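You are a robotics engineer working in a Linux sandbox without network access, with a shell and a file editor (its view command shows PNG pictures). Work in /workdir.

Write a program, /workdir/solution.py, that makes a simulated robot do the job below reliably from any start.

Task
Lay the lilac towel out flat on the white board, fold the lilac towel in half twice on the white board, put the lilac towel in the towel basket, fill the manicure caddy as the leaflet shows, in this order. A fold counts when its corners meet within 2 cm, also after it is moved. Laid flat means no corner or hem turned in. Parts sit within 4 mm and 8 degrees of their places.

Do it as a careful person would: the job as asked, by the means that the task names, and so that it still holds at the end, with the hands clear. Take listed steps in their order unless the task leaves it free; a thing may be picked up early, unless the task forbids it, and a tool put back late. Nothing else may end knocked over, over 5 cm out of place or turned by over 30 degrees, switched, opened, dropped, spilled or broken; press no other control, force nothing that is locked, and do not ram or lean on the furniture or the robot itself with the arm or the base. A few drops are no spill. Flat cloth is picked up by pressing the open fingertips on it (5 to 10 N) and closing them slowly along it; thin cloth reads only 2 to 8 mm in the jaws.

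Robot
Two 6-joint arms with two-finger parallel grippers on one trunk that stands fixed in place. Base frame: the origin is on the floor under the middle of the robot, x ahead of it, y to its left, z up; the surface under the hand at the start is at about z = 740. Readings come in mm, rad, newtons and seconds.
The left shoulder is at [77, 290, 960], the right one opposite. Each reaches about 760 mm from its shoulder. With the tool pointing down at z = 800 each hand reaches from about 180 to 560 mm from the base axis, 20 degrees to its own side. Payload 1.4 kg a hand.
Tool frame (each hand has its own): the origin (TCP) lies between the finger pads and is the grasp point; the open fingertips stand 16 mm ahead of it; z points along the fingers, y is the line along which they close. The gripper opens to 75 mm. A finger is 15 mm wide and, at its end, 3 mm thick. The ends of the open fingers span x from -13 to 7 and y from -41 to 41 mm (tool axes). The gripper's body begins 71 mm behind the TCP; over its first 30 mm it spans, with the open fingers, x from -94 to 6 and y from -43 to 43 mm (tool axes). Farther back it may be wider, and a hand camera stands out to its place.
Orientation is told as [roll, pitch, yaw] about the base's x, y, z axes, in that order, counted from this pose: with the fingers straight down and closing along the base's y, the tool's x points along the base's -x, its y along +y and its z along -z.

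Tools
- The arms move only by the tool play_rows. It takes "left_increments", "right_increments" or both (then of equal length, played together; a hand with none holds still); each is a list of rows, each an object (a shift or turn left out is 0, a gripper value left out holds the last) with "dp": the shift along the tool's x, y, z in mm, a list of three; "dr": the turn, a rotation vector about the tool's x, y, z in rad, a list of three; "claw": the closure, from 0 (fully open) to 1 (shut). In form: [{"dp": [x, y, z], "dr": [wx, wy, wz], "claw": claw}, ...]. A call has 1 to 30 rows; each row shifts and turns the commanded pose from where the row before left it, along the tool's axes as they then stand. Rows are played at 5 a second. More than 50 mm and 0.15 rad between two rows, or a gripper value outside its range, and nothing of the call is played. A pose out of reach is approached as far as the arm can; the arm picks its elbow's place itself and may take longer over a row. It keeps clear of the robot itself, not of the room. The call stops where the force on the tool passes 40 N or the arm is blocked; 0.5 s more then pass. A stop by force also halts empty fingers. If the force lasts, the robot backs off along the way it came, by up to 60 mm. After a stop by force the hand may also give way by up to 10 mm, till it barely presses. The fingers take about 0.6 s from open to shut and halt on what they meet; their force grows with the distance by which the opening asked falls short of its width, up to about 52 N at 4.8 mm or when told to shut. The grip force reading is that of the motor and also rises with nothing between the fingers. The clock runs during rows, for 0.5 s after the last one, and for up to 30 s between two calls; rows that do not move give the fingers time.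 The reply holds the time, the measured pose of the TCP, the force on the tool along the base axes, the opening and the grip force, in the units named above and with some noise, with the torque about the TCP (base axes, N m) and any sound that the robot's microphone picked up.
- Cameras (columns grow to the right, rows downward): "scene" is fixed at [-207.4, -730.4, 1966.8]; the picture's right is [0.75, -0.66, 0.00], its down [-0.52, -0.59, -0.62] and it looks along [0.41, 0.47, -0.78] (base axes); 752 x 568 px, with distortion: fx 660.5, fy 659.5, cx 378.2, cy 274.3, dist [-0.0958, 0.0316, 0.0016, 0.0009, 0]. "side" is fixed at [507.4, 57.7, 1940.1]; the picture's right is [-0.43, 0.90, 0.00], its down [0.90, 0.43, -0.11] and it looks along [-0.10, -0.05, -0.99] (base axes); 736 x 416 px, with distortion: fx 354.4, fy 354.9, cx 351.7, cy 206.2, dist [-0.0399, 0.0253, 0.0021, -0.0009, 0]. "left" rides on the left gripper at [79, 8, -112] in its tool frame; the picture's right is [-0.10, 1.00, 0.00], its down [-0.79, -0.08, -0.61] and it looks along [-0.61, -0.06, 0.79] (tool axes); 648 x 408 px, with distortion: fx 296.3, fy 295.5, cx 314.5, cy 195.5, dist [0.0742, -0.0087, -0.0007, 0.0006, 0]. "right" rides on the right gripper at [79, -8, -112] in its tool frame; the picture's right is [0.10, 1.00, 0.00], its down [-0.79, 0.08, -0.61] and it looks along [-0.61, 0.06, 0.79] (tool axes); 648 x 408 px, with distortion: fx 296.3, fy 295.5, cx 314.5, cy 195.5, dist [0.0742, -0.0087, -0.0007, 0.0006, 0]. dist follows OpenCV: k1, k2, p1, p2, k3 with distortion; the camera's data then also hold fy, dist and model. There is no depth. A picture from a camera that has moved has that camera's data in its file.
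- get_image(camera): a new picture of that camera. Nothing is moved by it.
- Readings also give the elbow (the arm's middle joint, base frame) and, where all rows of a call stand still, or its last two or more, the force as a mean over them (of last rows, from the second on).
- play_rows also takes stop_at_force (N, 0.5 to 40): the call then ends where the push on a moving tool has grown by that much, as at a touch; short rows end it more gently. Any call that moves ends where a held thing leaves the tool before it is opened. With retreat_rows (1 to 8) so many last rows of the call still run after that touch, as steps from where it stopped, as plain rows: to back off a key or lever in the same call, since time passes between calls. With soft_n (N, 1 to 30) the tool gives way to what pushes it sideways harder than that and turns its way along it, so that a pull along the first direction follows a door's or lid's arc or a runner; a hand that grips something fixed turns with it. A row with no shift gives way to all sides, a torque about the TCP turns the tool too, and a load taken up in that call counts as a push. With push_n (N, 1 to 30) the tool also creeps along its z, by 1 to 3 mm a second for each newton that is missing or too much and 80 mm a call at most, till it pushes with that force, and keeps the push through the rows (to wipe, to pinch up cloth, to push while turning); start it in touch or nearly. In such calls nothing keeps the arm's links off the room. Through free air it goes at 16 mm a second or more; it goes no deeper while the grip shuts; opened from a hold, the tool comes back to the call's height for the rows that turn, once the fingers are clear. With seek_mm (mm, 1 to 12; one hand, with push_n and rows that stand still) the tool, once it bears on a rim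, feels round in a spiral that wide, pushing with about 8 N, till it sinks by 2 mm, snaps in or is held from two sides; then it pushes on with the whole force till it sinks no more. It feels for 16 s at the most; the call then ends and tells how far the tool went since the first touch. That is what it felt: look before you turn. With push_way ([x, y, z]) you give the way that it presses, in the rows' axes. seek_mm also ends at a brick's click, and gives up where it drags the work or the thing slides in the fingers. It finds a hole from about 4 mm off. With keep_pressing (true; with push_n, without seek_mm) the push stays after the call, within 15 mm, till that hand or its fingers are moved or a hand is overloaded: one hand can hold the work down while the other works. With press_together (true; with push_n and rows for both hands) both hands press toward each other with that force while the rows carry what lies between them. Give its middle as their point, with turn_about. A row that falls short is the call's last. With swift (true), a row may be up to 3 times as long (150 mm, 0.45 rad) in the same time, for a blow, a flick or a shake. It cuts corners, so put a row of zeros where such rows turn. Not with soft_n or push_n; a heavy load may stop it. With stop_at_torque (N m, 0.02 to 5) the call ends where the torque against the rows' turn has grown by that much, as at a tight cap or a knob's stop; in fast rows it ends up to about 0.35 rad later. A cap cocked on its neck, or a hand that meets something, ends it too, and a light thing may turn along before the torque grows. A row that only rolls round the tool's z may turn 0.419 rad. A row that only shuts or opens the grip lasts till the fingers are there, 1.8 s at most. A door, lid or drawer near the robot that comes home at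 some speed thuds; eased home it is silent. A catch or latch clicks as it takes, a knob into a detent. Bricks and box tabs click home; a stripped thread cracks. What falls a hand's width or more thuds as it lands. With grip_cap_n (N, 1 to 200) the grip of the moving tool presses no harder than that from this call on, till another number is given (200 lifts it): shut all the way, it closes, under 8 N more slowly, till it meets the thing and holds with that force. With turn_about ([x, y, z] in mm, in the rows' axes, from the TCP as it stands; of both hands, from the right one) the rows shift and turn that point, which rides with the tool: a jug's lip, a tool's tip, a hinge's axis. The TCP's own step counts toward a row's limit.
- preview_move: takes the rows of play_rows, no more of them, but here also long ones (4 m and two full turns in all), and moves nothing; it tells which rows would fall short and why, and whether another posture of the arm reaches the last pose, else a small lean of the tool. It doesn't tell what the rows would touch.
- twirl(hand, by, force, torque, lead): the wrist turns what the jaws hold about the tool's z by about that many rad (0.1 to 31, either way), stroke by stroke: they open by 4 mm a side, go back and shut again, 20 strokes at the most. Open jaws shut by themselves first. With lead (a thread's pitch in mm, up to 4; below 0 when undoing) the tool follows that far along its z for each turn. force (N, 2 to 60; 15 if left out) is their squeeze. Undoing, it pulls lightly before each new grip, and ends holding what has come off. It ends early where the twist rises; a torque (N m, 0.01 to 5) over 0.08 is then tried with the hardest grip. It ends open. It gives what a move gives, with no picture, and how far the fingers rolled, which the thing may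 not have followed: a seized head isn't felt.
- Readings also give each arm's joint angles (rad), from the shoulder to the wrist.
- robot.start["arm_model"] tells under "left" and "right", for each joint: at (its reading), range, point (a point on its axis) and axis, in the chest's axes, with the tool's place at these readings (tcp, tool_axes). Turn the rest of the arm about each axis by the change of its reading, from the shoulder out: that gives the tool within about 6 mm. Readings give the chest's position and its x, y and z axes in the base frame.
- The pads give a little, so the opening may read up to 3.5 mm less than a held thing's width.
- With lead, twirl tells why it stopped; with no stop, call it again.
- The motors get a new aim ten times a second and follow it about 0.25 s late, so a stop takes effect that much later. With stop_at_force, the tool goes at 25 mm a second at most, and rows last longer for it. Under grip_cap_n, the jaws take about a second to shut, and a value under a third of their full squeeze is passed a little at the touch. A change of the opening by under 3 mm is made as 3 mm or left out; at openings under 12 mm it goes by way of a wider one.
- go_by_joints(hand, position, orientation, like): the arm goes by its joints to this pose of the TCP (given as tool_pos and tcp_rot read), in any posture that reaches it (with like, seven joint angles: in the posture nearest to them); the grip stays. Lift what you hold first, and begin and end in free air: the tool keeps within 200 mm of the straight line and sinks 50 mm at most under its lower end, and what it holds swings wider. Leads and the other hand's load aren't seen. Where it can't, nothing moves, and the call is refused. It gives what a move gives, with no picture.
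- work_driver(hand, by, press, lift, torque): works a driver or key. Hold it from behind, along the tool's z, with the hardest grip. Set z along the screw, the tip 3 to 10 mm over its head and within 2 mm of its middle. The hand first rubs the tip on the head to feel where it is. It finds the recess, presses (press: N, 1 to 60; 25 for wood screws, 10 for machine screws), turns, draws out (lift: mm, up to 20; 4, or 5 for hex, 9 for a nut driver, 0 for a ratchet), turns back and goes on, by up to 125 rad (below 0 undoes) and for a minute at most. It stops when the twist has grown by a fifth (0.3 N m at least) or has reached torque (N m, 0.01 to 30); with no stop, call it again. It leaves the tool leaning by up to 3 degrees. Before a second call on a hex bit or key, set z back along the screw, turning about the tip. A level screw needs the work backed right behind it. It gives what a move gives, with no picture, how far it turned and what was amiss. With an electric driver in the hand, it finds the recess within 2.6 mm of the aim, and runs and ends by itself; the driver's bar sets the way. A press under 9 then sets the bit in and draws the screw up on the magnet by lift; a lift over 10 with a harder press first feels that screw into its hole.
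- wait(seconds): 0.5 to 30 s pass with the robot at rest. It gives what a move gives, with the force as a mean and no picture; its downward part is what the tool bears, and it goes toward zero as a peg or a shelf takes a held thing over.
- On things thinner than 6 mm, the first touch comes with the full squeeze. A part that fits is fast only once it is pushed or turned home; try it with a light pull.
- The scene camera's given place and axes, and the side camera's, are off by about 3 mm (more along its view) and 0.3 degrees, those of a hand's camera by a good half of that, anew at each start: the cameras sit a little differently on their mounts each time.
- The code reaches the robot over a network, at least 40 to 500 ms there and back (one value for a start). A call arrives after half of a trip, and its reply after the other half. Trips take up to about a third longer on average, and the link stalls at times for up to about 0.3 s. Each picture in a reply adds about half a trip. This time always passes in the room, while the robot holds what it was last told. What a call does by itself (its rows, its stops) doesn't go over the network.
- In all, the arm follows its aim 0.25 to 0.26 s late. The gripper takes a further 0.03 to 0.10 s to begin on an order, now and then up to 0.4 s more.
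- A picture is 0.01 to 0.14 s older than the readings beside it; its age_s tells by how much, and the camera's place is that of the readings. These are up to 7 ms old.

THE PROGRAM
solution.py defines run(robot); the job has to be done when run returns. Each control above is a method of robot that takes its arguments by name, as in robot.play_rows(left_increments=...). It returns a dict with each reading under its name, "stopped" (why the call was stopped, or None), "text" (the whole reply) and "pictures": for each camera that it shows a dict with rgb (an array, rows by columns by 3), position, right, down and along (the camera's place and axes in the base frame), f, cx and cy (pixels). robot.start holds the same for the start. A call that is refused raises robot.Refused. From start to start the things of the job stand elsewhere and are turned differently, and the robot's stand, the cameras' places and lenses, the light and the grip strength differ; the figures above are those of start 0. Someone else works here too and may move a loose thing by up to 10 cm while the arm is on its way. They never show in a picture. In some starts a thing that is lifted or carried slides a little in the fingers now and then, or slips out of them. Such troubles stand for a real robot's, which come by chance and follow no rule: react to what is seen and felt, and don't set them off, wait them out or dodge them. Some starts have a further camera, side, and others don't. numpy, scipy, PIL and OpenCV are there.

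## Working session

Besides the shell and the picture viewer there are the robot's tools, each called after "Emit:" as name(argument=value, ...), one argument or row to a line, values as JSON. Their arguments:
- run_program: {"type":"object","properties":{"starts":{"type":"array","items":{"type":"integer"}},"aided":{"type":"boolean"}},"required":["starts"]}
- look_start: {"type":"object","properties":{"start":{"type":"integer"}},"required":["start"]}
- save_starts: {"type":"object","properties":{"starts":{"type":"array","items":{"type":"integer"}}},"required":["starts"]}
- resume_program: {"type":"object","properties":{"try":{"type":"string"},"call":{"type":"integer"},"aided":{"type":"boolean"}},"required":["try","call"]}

Start 0 reads:
t: 0.0
left_tool_pos: [305.1, 131.1, 1012.7]
left_tcp_rot: [-0.016, 0.0, -0.007]
left_force: [-1.1, 0.3, -0.1]
left_torque: [0.0, 0.01, 0.01]
left_grip_width: 75.0
left_grip_force: 0.0
left_joint angles: [0.522, 0.243, 0.0, 1.422, 1.468, 1.557, 0.517]
left_elbow: [132.1, 257.9, 1216.0]
right_tool_pos: [306.9, -130.6, 963.4]
right_tcp_rot: [0.016, -0.002, 0.0]
right_force: [0.2, 0.1, 0.5]
right_torque: [0.02, 0.02, -0.03]
right_grip_width: 75.0
right_grip_force: 0.0
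right_joint angles: [0.522, 0.239, 0.0, 1.623, 1.271, 1.559, 0.522]
right_elbow: [131.1, -259.0, 1217.0]
chest position: [-0.1, 0.1, 960.0]
chest axes: [[1.0, -0.0004, 0.0], [0.0004, 1.0, 0.0], [0.0, 0.0, 1.0]]
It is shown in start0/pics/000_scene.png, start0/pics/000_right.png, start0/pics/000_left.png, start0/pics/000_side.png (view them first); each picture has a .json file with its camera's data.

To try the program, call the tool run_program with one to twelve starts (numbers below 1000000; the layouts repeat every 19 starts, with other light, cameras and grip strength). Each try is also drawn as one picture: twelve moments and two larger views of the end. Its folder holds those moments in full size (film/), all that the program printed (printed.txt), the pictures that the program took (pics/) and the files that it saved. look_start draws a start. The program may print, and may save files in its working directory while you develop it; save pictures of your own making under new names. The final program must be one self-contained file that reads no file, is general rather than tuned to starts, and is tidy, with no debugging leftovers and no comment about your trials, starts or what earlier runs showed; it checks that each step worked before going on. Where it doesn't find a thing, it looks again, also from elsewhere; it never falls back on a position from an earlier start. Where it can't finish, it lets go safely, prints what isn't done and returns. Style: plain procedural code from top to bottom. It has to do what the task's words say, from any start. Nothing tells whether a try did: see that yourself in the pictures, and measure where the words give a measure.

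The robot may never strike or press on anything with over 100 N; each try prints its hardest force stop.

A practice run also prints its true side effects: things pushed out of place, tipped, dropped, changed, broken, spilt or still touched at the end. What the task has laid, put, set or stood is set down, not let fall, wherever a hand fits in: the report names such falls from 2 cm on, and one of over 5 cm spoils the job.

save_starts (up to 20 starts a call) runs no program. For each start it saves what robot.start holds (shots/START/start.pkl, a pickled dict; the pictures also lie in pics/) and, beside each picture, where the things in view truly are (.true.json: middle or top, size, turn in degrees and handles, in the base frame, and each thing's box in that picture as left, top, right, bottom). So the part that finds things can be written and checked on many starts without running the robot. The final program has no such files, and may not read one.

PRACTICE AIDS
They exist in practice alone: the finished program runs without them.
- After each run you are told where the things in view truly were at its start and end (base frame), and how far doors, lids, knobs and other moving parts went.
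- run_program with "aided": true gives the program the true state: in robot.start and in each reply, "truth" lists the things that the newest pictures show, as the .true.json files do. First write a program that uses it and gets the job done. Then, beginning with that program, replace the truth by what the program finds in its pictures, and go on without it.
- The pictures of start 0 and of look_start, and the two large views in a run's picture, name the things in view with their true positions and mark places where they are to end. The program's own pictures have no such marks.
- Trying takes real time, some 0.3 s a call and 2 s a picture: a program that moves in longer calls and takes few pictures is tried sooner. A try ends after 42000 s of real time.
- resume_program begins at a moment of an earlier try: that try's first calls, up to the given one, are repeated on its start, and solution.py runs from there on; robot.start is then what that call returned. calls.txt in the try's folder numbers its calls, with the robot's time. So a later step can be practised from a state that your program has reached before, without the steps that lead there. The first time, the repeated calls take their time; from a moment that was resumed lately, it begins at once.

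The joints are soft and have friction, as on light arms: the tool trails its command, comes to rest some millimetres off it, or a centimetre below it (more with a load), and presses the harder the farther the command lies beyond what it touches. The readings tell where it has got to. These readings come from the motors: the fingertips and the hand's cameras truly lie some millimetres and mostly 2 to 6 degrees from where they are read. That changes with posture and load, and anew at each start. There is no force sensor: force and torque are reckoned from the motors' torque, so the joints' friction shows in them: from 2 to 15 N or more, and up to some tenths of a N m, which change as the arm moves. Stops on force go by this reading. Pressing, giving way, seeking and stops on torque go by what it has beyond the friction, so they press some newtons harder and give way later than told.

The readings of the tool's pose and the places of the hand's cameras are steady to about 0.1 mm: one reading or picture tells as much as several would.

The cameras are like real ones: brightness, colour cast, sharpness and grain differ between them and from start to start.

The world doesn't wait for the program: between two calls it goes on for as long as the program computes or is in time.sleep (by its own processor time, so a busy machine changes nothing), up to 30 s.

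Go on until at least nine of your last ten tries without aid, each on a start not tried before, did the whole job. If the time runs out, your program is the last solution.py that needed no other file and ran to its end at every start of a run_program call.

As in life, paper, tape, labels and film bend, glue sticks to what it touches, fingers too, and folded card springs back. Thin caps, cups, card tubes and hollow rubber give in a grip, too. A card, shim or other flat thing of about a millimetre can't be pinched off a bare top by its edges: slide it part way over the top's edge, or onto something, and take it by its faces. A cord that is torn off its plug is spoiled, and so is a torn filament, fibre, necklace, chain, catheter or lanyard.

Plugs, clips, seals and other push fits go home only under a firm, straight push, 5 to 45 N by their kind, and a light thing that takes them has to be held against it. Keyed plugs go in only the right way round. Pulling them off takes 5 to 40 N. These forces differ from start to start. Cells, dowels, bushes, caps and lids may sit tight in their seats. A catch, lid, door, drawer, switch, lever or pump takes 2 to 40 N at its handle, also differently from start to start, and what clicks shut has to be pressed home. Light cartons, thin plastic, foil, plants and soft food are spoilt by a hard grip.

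```bash
cd /workdir; ls -laR . | head -50; nproc; free -g; python3 -c "import numpy, scipy, cv2, PIL; print(numpy.__version__, scipy.__version__, cv2.__version__, PIL.__version__)"; python3 --version; pip list 2>/dev/null
```

```text
.:
total 16
drwxr-xr-x  4 agent agent 4096 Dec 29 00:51 .
drwxr-xr-x 22 root  root  4096 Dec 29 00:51 ..
drwxr-xr-x  2 agent agent 4096 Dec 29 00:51 pics
drwxr-xr-x  3 agent agent 4096 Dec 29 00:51 start0

./pics:
total 8
drwxr-xr-x 2 agent agent 4096 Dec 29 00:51 .
drwxr-xr-x 4 agent agent 4096 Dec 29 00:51 ..

./start0:
total 12
drwxr-xr-x 3 agent agent 4096 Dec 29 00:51 .
drwxr-xr-x 4 agent agent 4096 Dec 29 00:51 ..
drwxr-xr-x 2 agent agent 4096 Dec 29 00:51 pics

./start0/pics:
total 1752
drwxr-xr-x 2 agent agent   4096 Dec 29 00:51 .
drwxr-xr-x 3 agent agent   4096 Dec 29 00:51 ..
-rw-r--r-- 1 agent agent    275 Jan  1  1970 000_left.json
-rw-r--r-- 1 agent agent 375233 Jan  1  1970 000_left.png
-rw-r--r-- 1 agent agent    276 Jan  1  1970 000_right.json
-rw-r--r-- 1 agent agent 350370 Jan  1  1970 000_right.png
-rw-r--r-- 1 agent agent    274 Jan  1  1970 000_scene.json
-rw-r--r-- 1 agent agent 588008 Jan  1  1970 000_scene.png
-rw-r--r-- 1 agent agent    272 Jan  1  1970 000_side.json
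-rw-r--r-- 1 agent agent 447227 Jan  1  1970 000_side.png
2
               total        used        free      shared  buff/cache   available
Mem:               3           0           3           0           0           3
Swap:              0           0           0
2.3.5 1.16.1 4.12.0 12.3.0
Python 3.13.15
```

View /workdir/start0/pics/000_scene.png

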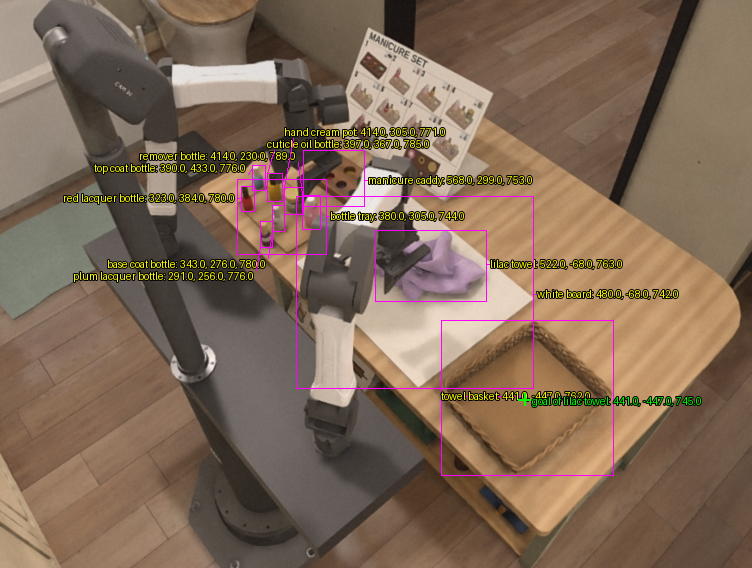

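View /workdir/start0/pics/000_side.png

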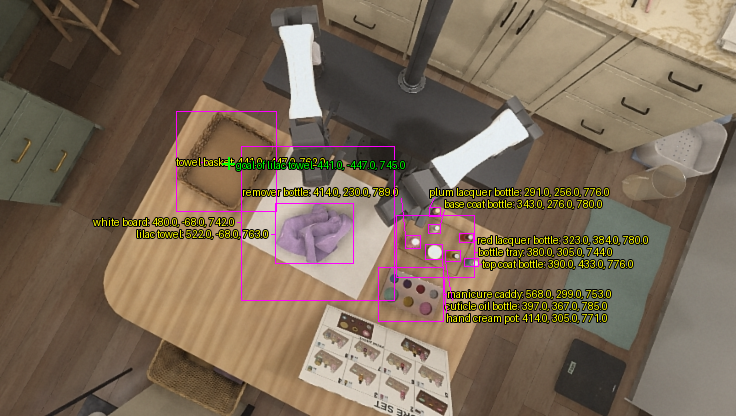

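View /workdir/start0/pics/000_left.png

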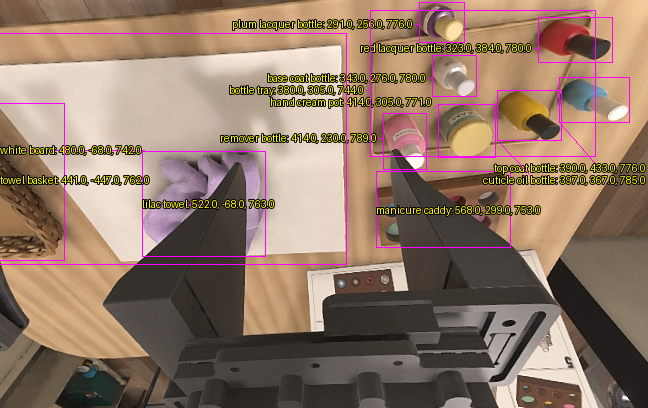

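View /workdir/start0/pics/000_right.png

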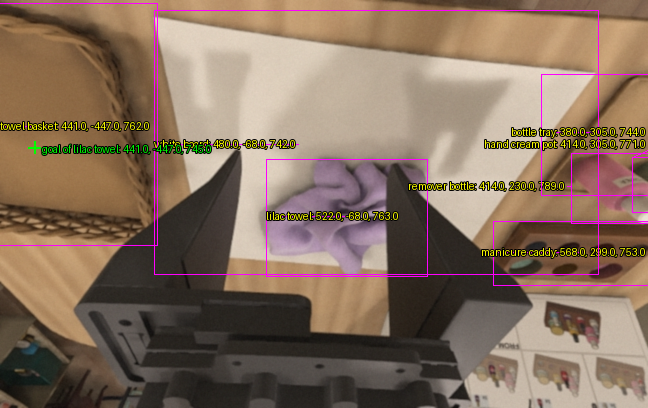

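Emit:
save_starts(
  starts=[0,1,2,3,4,5,6,7,8,9,10,11,12,13,14,15,16,17,18],
)

```text
shots/0: start.pkl, pics/000_scene.true.json, pics/000_right.true.json, pics/000_left.true.json, pics/000_side.true.json
shots/1: start.pkl, pics/000_scene.true.json, pics/000_right.true.json, pics/000_left.true.json, pics/000_side.true.json
shots/2: start.pkl, pics/000_scene.true.json, pics/000_right.true.json, pics/000_left.true.json, pics/000_side.true.json
shots/3: start.pkl, pics/000_scene.true.json, pics/000_right.true.json, pics/000_left.true.json, pics/000_side.true.json
shots/4: start.pkl, pics/000_scene.true.json, pics/000_right.true.json, pics/000_left.true.json, pics/000_side.true.json
shots/5: start.pkl, pics/000_scene.true.json, pics/000_right.true.json, pics/000_left.true.json, pics/000_side.true.json
shots/6: start.pkl, pics/000_scene.true.json, pics/000_right.true.json, pics/000_left.true.json, pics/000_side.true.json
shots/7: start.pkl, pics/000_scene.true.json, pics/000_right.true.json, pics/000_left.true.json, pics/000_side.true.json
shots/8: start.pkl, pics/000_scene.true.json, pics/000_right.true.json, pics/000_left.true.json, pics/000_side.true.json
shots/9: start.pkl, pics/000_scene.true.json, pics/000_right.true.json, pics/000_left.true.json, pics/000_side.true.json
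shots/10: start.pkl, pics/000_scene.true.json, pics/000_right.true.json, pics/000_left.true.json, pics/000_side.true.json
shots/11: start.pkl, pics/000_scene.true.json, pics/000_right.true.json, pics/000_left.true.json, pics/000_side.true.json
shots/12: start.pkl, pics/000_scene.true.json, pics/000_right.true.json, pics/000_left.true.json, pics/000_side.true.json
shots/13: start.pkl, pics/000_scene.true.json, pics/000_right.true.json, pics/000_left.true.json, pics/000_side.true.json
shots/14: start.pkl, pics/000_scene.true.json, pics/000_right.true.json, pics/000_left.true.json, pics/000_side.true.json
shots/15: start.pkl, pics/000_scene.true.json, pics/000_right.true.json, pics/000_left.true.json, pics/000_side.true.json
shots/16: start.pkl, pics/000_scene.true.json, pics/000_right.true.json, pics/000_left.true.json, pics/000_side.true.json
shots/17: start.pkl, pics/000_scene.true.json, pics/000_right.true.json, pics/000_left.true.json, pics/000_side.true.json
shots/18: start.pkl, pics/000_scene.true.json, pics/000_right.true.json, pics/000_left.true.json, pics/000_side.true.json
```

```bash
cd /workdir; cat start0/pics/*.json
```

```text
{"position": [225.4, 140.8, 1124.8], "right": [0.104, 0.9945, -0.0153], "down": [0.7857, -0.0728, 0.6142], "along": [0.6097, -0.0759, -0.789], "f": 296.3, "cx": 314.5, "cy": 195.5, "fy": 295.5, "dist": [0.0742, -0.0087, -0.0007, 0.0006, 0], "model": "radial", "age_s": 0.034}{"position": [227.8, -140.1, 1075.5], "right": [-0.0973, 0.9951, 0.0149], "down": [0.7854, 0.0675, 0.6152], "along": [0.6112, 0.0716, -0.7882], "f": 296.3, "cx": 314.5, "cy": 195.5, "fy": 295.5, "dist": [0.0742, -0.0087, -0.0007, 0.0006, 0], "model": "radial", "age_s": 0.044}{"position": [-207.4, -730.4, 1966.8], "right": [0.7527, -0.6584, 0.0], "down": [-0.5152,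 -0.5889, -0.6227], "along": [0.41, 0.4687, -0.7824], "f": 660.5, "cx": 378.2, "cy": 274.3, "fy": 659.5, "dist": [-0.0958, 0.0316, 0.0016, 0.0009, 0], "model": "radial", "age_s": 0.037}{"position": [507.4, 57.7, 1940.1], "right": [-0.435, 0.9004, 0.0], "down": [0.895, 0.4323, -0.1098], "along": [-0.0989, -0.0478, -0.9939], "f": 354.4, "cx": 351.7, "cy": 206.2, "fy": 354.9, "dist": [-0.0399, 0.0253, 0.0021, -0.0009, 0], "model": "radial", "age_s": 0.019}
```

```bash
cd /workdir; ls -la shots/0 shots/0/pics shots/1/pics; cat shots/0/pics/000_scene.true.json; python3 -c "
import pickle
s=pickle.load(open('shots/0/start.pkl','rb'))
for k,v in s.items():
    if k=='pictures':
        for c,p in v.items(): print(c,{a:(b if a!='rgb' else b.shape) for a,b in p.items()})
    else: print(k,repr(v))
"
```

```text
shots/0:
total 3716
drwxr-xr-x  3 agent agent    4096 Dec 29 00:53 .
drwxr-xr-x 21 agent agent    4096 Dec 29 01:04 ..
drwxr-xr-x  2 agent agent    4096 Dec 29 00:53 pics
-rw-r--r--  1 agent agent 3791668 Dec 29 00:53 start.pkl

shots/0/pics:
total 1752
drwxr-xr-x 2 agent agent   4096 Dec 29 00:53 .
drwxr-xr-x 3 agent agent   4096 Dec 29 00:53 ..
-rw-r--r-- 1 agent agent    275 Jan  1  1970 000_left.json
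-rw-r--r-- 1 agent agent 365881 Jan  1  1970 000_left.png
-rw-r--r-- 1 agent agent   2458 Jan  1  1970 000_left.true.json
-rw-r--r-- 1 agent agent    276 Jan  1  1970 000_right.json
-rw-r--r-- 1 agent agent 354079 Jan  1  1970 000_right.png
-rw-r--r-- 1 agent agent   2321 Jan  1  1970 000_right.true.json
-rw-r--r-- 1 agent agent    274 Jan  1  1970 000_scene.json
-rw-r--r-- 1 agent agent 589772 Jan  1  1970 000_scene.png
-rw-r--r-- 1 agent agent   2470 Jan  1  1970 000_scene.true.json
-rw-r--r-- 1 agent agent    272 Jan  1  1970 000_side.json
-rw-r--r-- 1 agent agent 438255 Jan  1  1970 000_side.png
-rw-r--r-- 1 agent agent   2470 Jan  1  1970 000_side.true.json

shots/1/pics:
total 1948
drwxr-xr-x 2 agent agent   4096 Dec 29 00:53 .
drwxr-xr-x 3 agent agent   4096 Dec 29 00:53 ..
-rw-r--r-- 1 agent agent    275 Jan  1  1970 000_left.json
-rw-r--r-- 1 agent agent 416602 Jan  1  1970 000_left.png
-rw-r--r-- 1 agent agent   2427 Jan  1  1970 000_left.true.json
-rw-r--r-- 1 agent agent    273 Jan  1  1970 000_right.json
-rw-r--r-- 1 agent agent 422812 Jan  1  1970 000_right.png
-rw-r--r-- 1 agent agent   2373 Jan  1  1970 000_right.true.json
-rw-r--r-- 1 agent agent    276 Jan  1  1970 000_scene.json
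-rw-r--r-- 1 agent agent 597572 Jan  1  1970 000_scene.png
-rw-r--r-- 1 agent agent   2466 Jan  1  1970 000_scene.true.json
-rw-r--r-- 1 agent agent    276 Jan  1  1970 000_side.json
-rw-r--r-- 1 agent agent 509034 Jan  1  1970 000_side.png
-rw-r--r-- 1 agent agent   2464 Jan  1  1970 000_side.true.json
{"time_s": 0.0, "things": [{"name": "lilac towel", "centre": [522.0, -68.0, 763.0], "corners": [[434.0, -114.0, 748.0], [614.0, -173.0, 760.0], [615.0, -25.0, 778.0], [435.0, 19.0, 751.0]], "top_z": 805.0, "own_corners": [[450.0, 14.0, 748.0], [434.0, -114.0, 748.0], [596.0, -112.0, 748.0], [537.0, 18.0, 748.0]], "lies_open": 0.31, "box": [375, 230, 486, 301]}, {"name": "white board", "top": [480.0, -68.0, 744.0], "size": [440.0, 360.0], "yaw": -91.0}, {"name": "towel basket", "top": [441.0, -447.0, 745.0], "size": [208.0, 248.0], "yaw": -94.0}, {"name": "manicure caddy", "centre": [568.0, 299.0, 753.0], "size": [184.0, 112.0, 26.0], "yaw": -86.0, "tilt": 0, "foot_top_z": [740.0, 766.0], "box": [303, 150, 364, 206]}, {"name": "base coat bottle", "centre": [343.0, 276.0, 780.0], "size": [27.0, 27.0, 72.0], "yaw": -90.0, "tilt": 0, "foot_top_z": [744.0, 816.0], "box": [272, 205, 284, 231]}, {"name": "red lacquer bottle", "centre": [323.0, 384.0, 780.0], "size": [27.0, 27.0, 72.0], "yaw": 168.0, "tilt": 0, "foot_top_z": [744.0, 816.0], "box": [241, 186, 254, 211]}, {"name": "plum lacquer bottle", "centre": [291.0, 256.0, 776.0], "size": [27.0, 27.0, 72.0], "yaw": -20.0, "tilt": 0, "foot_top_z": [740.0, 812.0], "box": [260, 221, 272, 247]}, {"name": "top coat bottle", "centre": [390.0, 433.0, 776.0], "size": [27.0, 27.0, 72.0], "yaw": 117.0, "tilt": 0, "foot_top_z": [740.0, 812.0], "box": [252, 165, 265, 190]}, {"name": "remover bottle", "centre": [414.0, 230.0, 789.0], "size":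 [40.0, 40.0, 90.0], "yaw": -90.0, "tilt": 0, "foot_top_z": [744.0, 834.0], "box": [302, 195, 320, 229]}, {"name": "cuticle oil bottle", "centre": [397.0, 367.0, 785.0], "size": [32.0, 32.0, 82.0], "yaw": 113.0, "tilt": 0, "foot_top_z": [744.0, 826.0], "box": [267, 173, 282, 201]}, {"name": "hand cream pot", "centre": [414.0, 305.0, 771.0], "size": [46.0, 46.0, 54.0], "yaw": -90.0, "tilt": 0, "foot_top_z": [744.0, 798.0], "box": [284, 187, 303, 214]}, {"name": "white board", "centre": [480.0, -68.0, 742.0], "size": [440.0, 360.0, 5.0], "yaw": -91.0, "tilt": 0, "foot_top_z": [740.0, 745.0], "box": [296, 196, 533, 388]}, {"name": "bottle tray", "centre": [380.0, 305.0, 744.0], "size": [225.0, 150.0, 8.0], "yaw": -90.0, "tilt": 0, "foot_top_z": [740.0, 748.0], "box": [237, 179, 326, 254]}, {"name": "towel basket", "centre": [441.0, -447.0, 762.0], "size": [240.0, 280.0, 44.0], "yaw": -94.0, "tilt": 0, "foot_top_z": [740.0, 784.0], "box": [441, 320, 613, 475]}]}stopped None
text 't: 0.0\nleft_tool_pos: [305.1, 131.1, 1012.7]\nleft_tcp_rot: [-0.016, 0.0, -0.007]\nleft_force: [-1.1, 0.3, -0.1]\nleft_torque: [0.0, 0.01, 0.01]\nleft_grip_width: 75.0\nleft_grip_force: 0.0\nleft_joint angles: [0.522, 0.243, 0.0, 1.422, 1.468, 1.557, 0.517]\nleft_elbow: [132.1, 257.9, 1216.0]\nright_tool_pos: [306.9, -130.6, 963.4]\nright_tcp_rot: [0.016, -0.002, 0.0]\nright_force: [0.2, 0.1, 0.5]\nright_torque: [0.02, 0.02, -0.03]\nright_grip_width: 75.0\nright_grip_force: 0.0\nright_joint angles: [0.522, 0.239, 0.0, 1.623, 1.271, 1.559, 0.522]\nright_elbow: [131.1, -259.0, 1217.0]\nchest position: [-0.1, 0.1, 960.0]\nchest axes: [[1.0, -0.0004, 0.0], [0.0004, 1.0, 0.0], [0.0, 0.0, 1.0]]'
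t 0.0
left_tool_pos [305.1, 131.1, 1012.7]
left_tcp_rot [-0.016, 0.0, -0.007]
left_force [-1.1, 0.3, -0.1]
left_torque [0.0, 0.01, 0.01]
left_grip_width 75.0
left_grip_force 0.0
left_joint angles [0.522, 0.243, 0.0, 1.422, 1.468, 1.557, 0.517]
left_elbow [132.1, 257.9, 1216.0]
right_tool_pos [306.9, -130.6, 963.4]
right_tcp_rot [0.016, -0.002, 0.0]
right_force [0.2, 0.1, 0.5]
right_torque [0.02, 0.02, -0.03]
right_grip_width 75.0
right_grip_force 0.0
right_joint angles [0.522, 0.239, 0.0, 1.623, 1.271, 1.559, 0.522]
right_elbow [131.1, -259.0, 1217.0]
chest position [-0.1, 0.1, 960.0]
chest axes [[1.0, -0.0004, 0.0], [0.0004, 1.0, 0.0], [0.0, 0.0, 1.0]]
scene {'position': array([-207.4, -730.4, 1966.8]), 'right': array([ 0.7527, -0.6584,  0.    ]), 'down': array([-0.5152, -0.5889, -0.6227]), 'along': array([ 0.41  ,  0.4687, -0.7824]), 'f': 660.5, 'cx': 378.2, 'cy': 274.3, 'fy': 659.5, 'dist': array([-0.0958,  0.0316,  0.0016,  0.0009,  0.    ]), 'model': 'radial', 'age_s': 0.037, 'rgb': (568, 752, 3)}
right {'position': array([ 227.8, -140.1, 1075.5]), 'right': array([-0.0973,  0.9951,  0.0149]), 'down': array([0.7854, 0.0675, 0.6152]), 'along': array([ 0.6112,  0.0716, -0.7882]), 'f': 296.3, 'cx': 314.5, 'cy': 195.5, 'fy': 295.5, 'dist': array([ 0.0742, -0.0087, -0.0007,  0.0006,  0.    ]), 'model': 'radial', 'age_s': 0.044, 'rgb': (408, 648, 3)}
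left {'position': array([ 225.4,  140.8, 1124.8]), 'right': array([ 0.104 ,  0.9945, -0.0153]), 'down': array([ 0.7857, -0.0728,  0.6142]), 'along': array([ 0.6097, -0.0759, -0.789 ]), 'f': 296.3, 'cx': 314.5, 'cy': 195.5, 'fy': 295.5, 'dist': array([ 0.0742, -0.0087, -0.0007,  0.0006,  0.    ]), 'model': 'radial', 'age_s': 0.034, 'rgb': (408, 648, 3)}
side {'position': array([ 507.4,   57.7, 1940.1]), 'right': array([-0.435 ,  0.9004,  0.    ]), 'down': array([ 0.895 ,  0.4323, -0.1098]), 'along': array([-0.0989, -0.0478, -0.9939]), 'f': 354.4, 'cx': 351.7, 'cy': 206.2, 'fy': 354.9, 'dist': array([-0.0399,  0.0253,  0.0021, -0.0009,  0.    ]), 'model': 'radial', 'age_s': 0.019, 'rgb': (416, 736, 3)}
arm_model {'left': {'at': [0.52255, 0.2426, 0.00017, 1.42244, 1.46852, 1.55753, 0.51697], 'range': [[-2.58309, 3.01942], [-1.53589, 2.05949], [0.0, 0.0], [0.03491, 3.05433], [-1.53589, 1.53589], [0.03491, 3.10669], [-2.05949, 2.05949]], 'point': [[60.0, 300.0, -40.9], [77.3, 290.0, 0.0], [77.3, 290.0, 0.0], [132.3, 258.3, 256.3], [348.5, 133.8, 292.9], [383.3, 113.8, 219.2], [349.1, 132.9, 183.6]], 'axis': [[0.0, 0.0, -1.0], [0.4992, 0.8665, 0.0], [0.0, 0.0, 0.0], [0.4992, 0.8665, 0.0], [0.4992, 0.8665, 0.0], [0.8665, -0.4991, 0.008], [-0.0003, 0.0154, 0.9999]], 'slides': [False, False, False, False, False, False, False], 'tcp': [305.1, 131.2, 52.6], 'tool_axes': [[-1.0, 0.0058, -0.0004], [0.0058, 0.9999, -0.0154], [0.0003, -0.0154, -0.9999]]}, 'right': {'at': [0.52133, 0.23859, 0.0, 1.62316, 1.27043, 1.5584, 0.52098], 'range': [[-2.58309, 3.01942], [-1.53589, 2.05949], [0.0, 0.0], [0.03491, 3.05433], [-1.53589, 1.53589], [0.03491, 3.10669], [-2.05949, 2.05949]], 'point': [[60.0, -300.0, -40.9], [77.3, -290.0, 0.0], [77.3, -290.0, 0.0], [131.4, -258.9, 256.5], [349.9, -133.5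, 243.7], [384.7, -113.5, 170.1], [350.6, -132.6, 134.4]], 'axis': [[0.0, 0.0, 1.0], [-0.4981, 0.8671, 0.0], [0.0, 0.0, 0.0], [-0.4981, 0.8671, 0.0], [-0.4981, 0.8671, 0.0], [-0.8671, -0.4981, -0.0094], [0.0019, 0.0155, -0.9999]], 'slides': [False, False, False, False, False, False, False], 'tcp': [306.8, -130.6, 3.4], 'tool_axes': [[-1.0, -0.0004, -0.0019], [-0.0004, 0.9999, 0.0155], [0.0019, 0.0155, -0.9999]]}}
```

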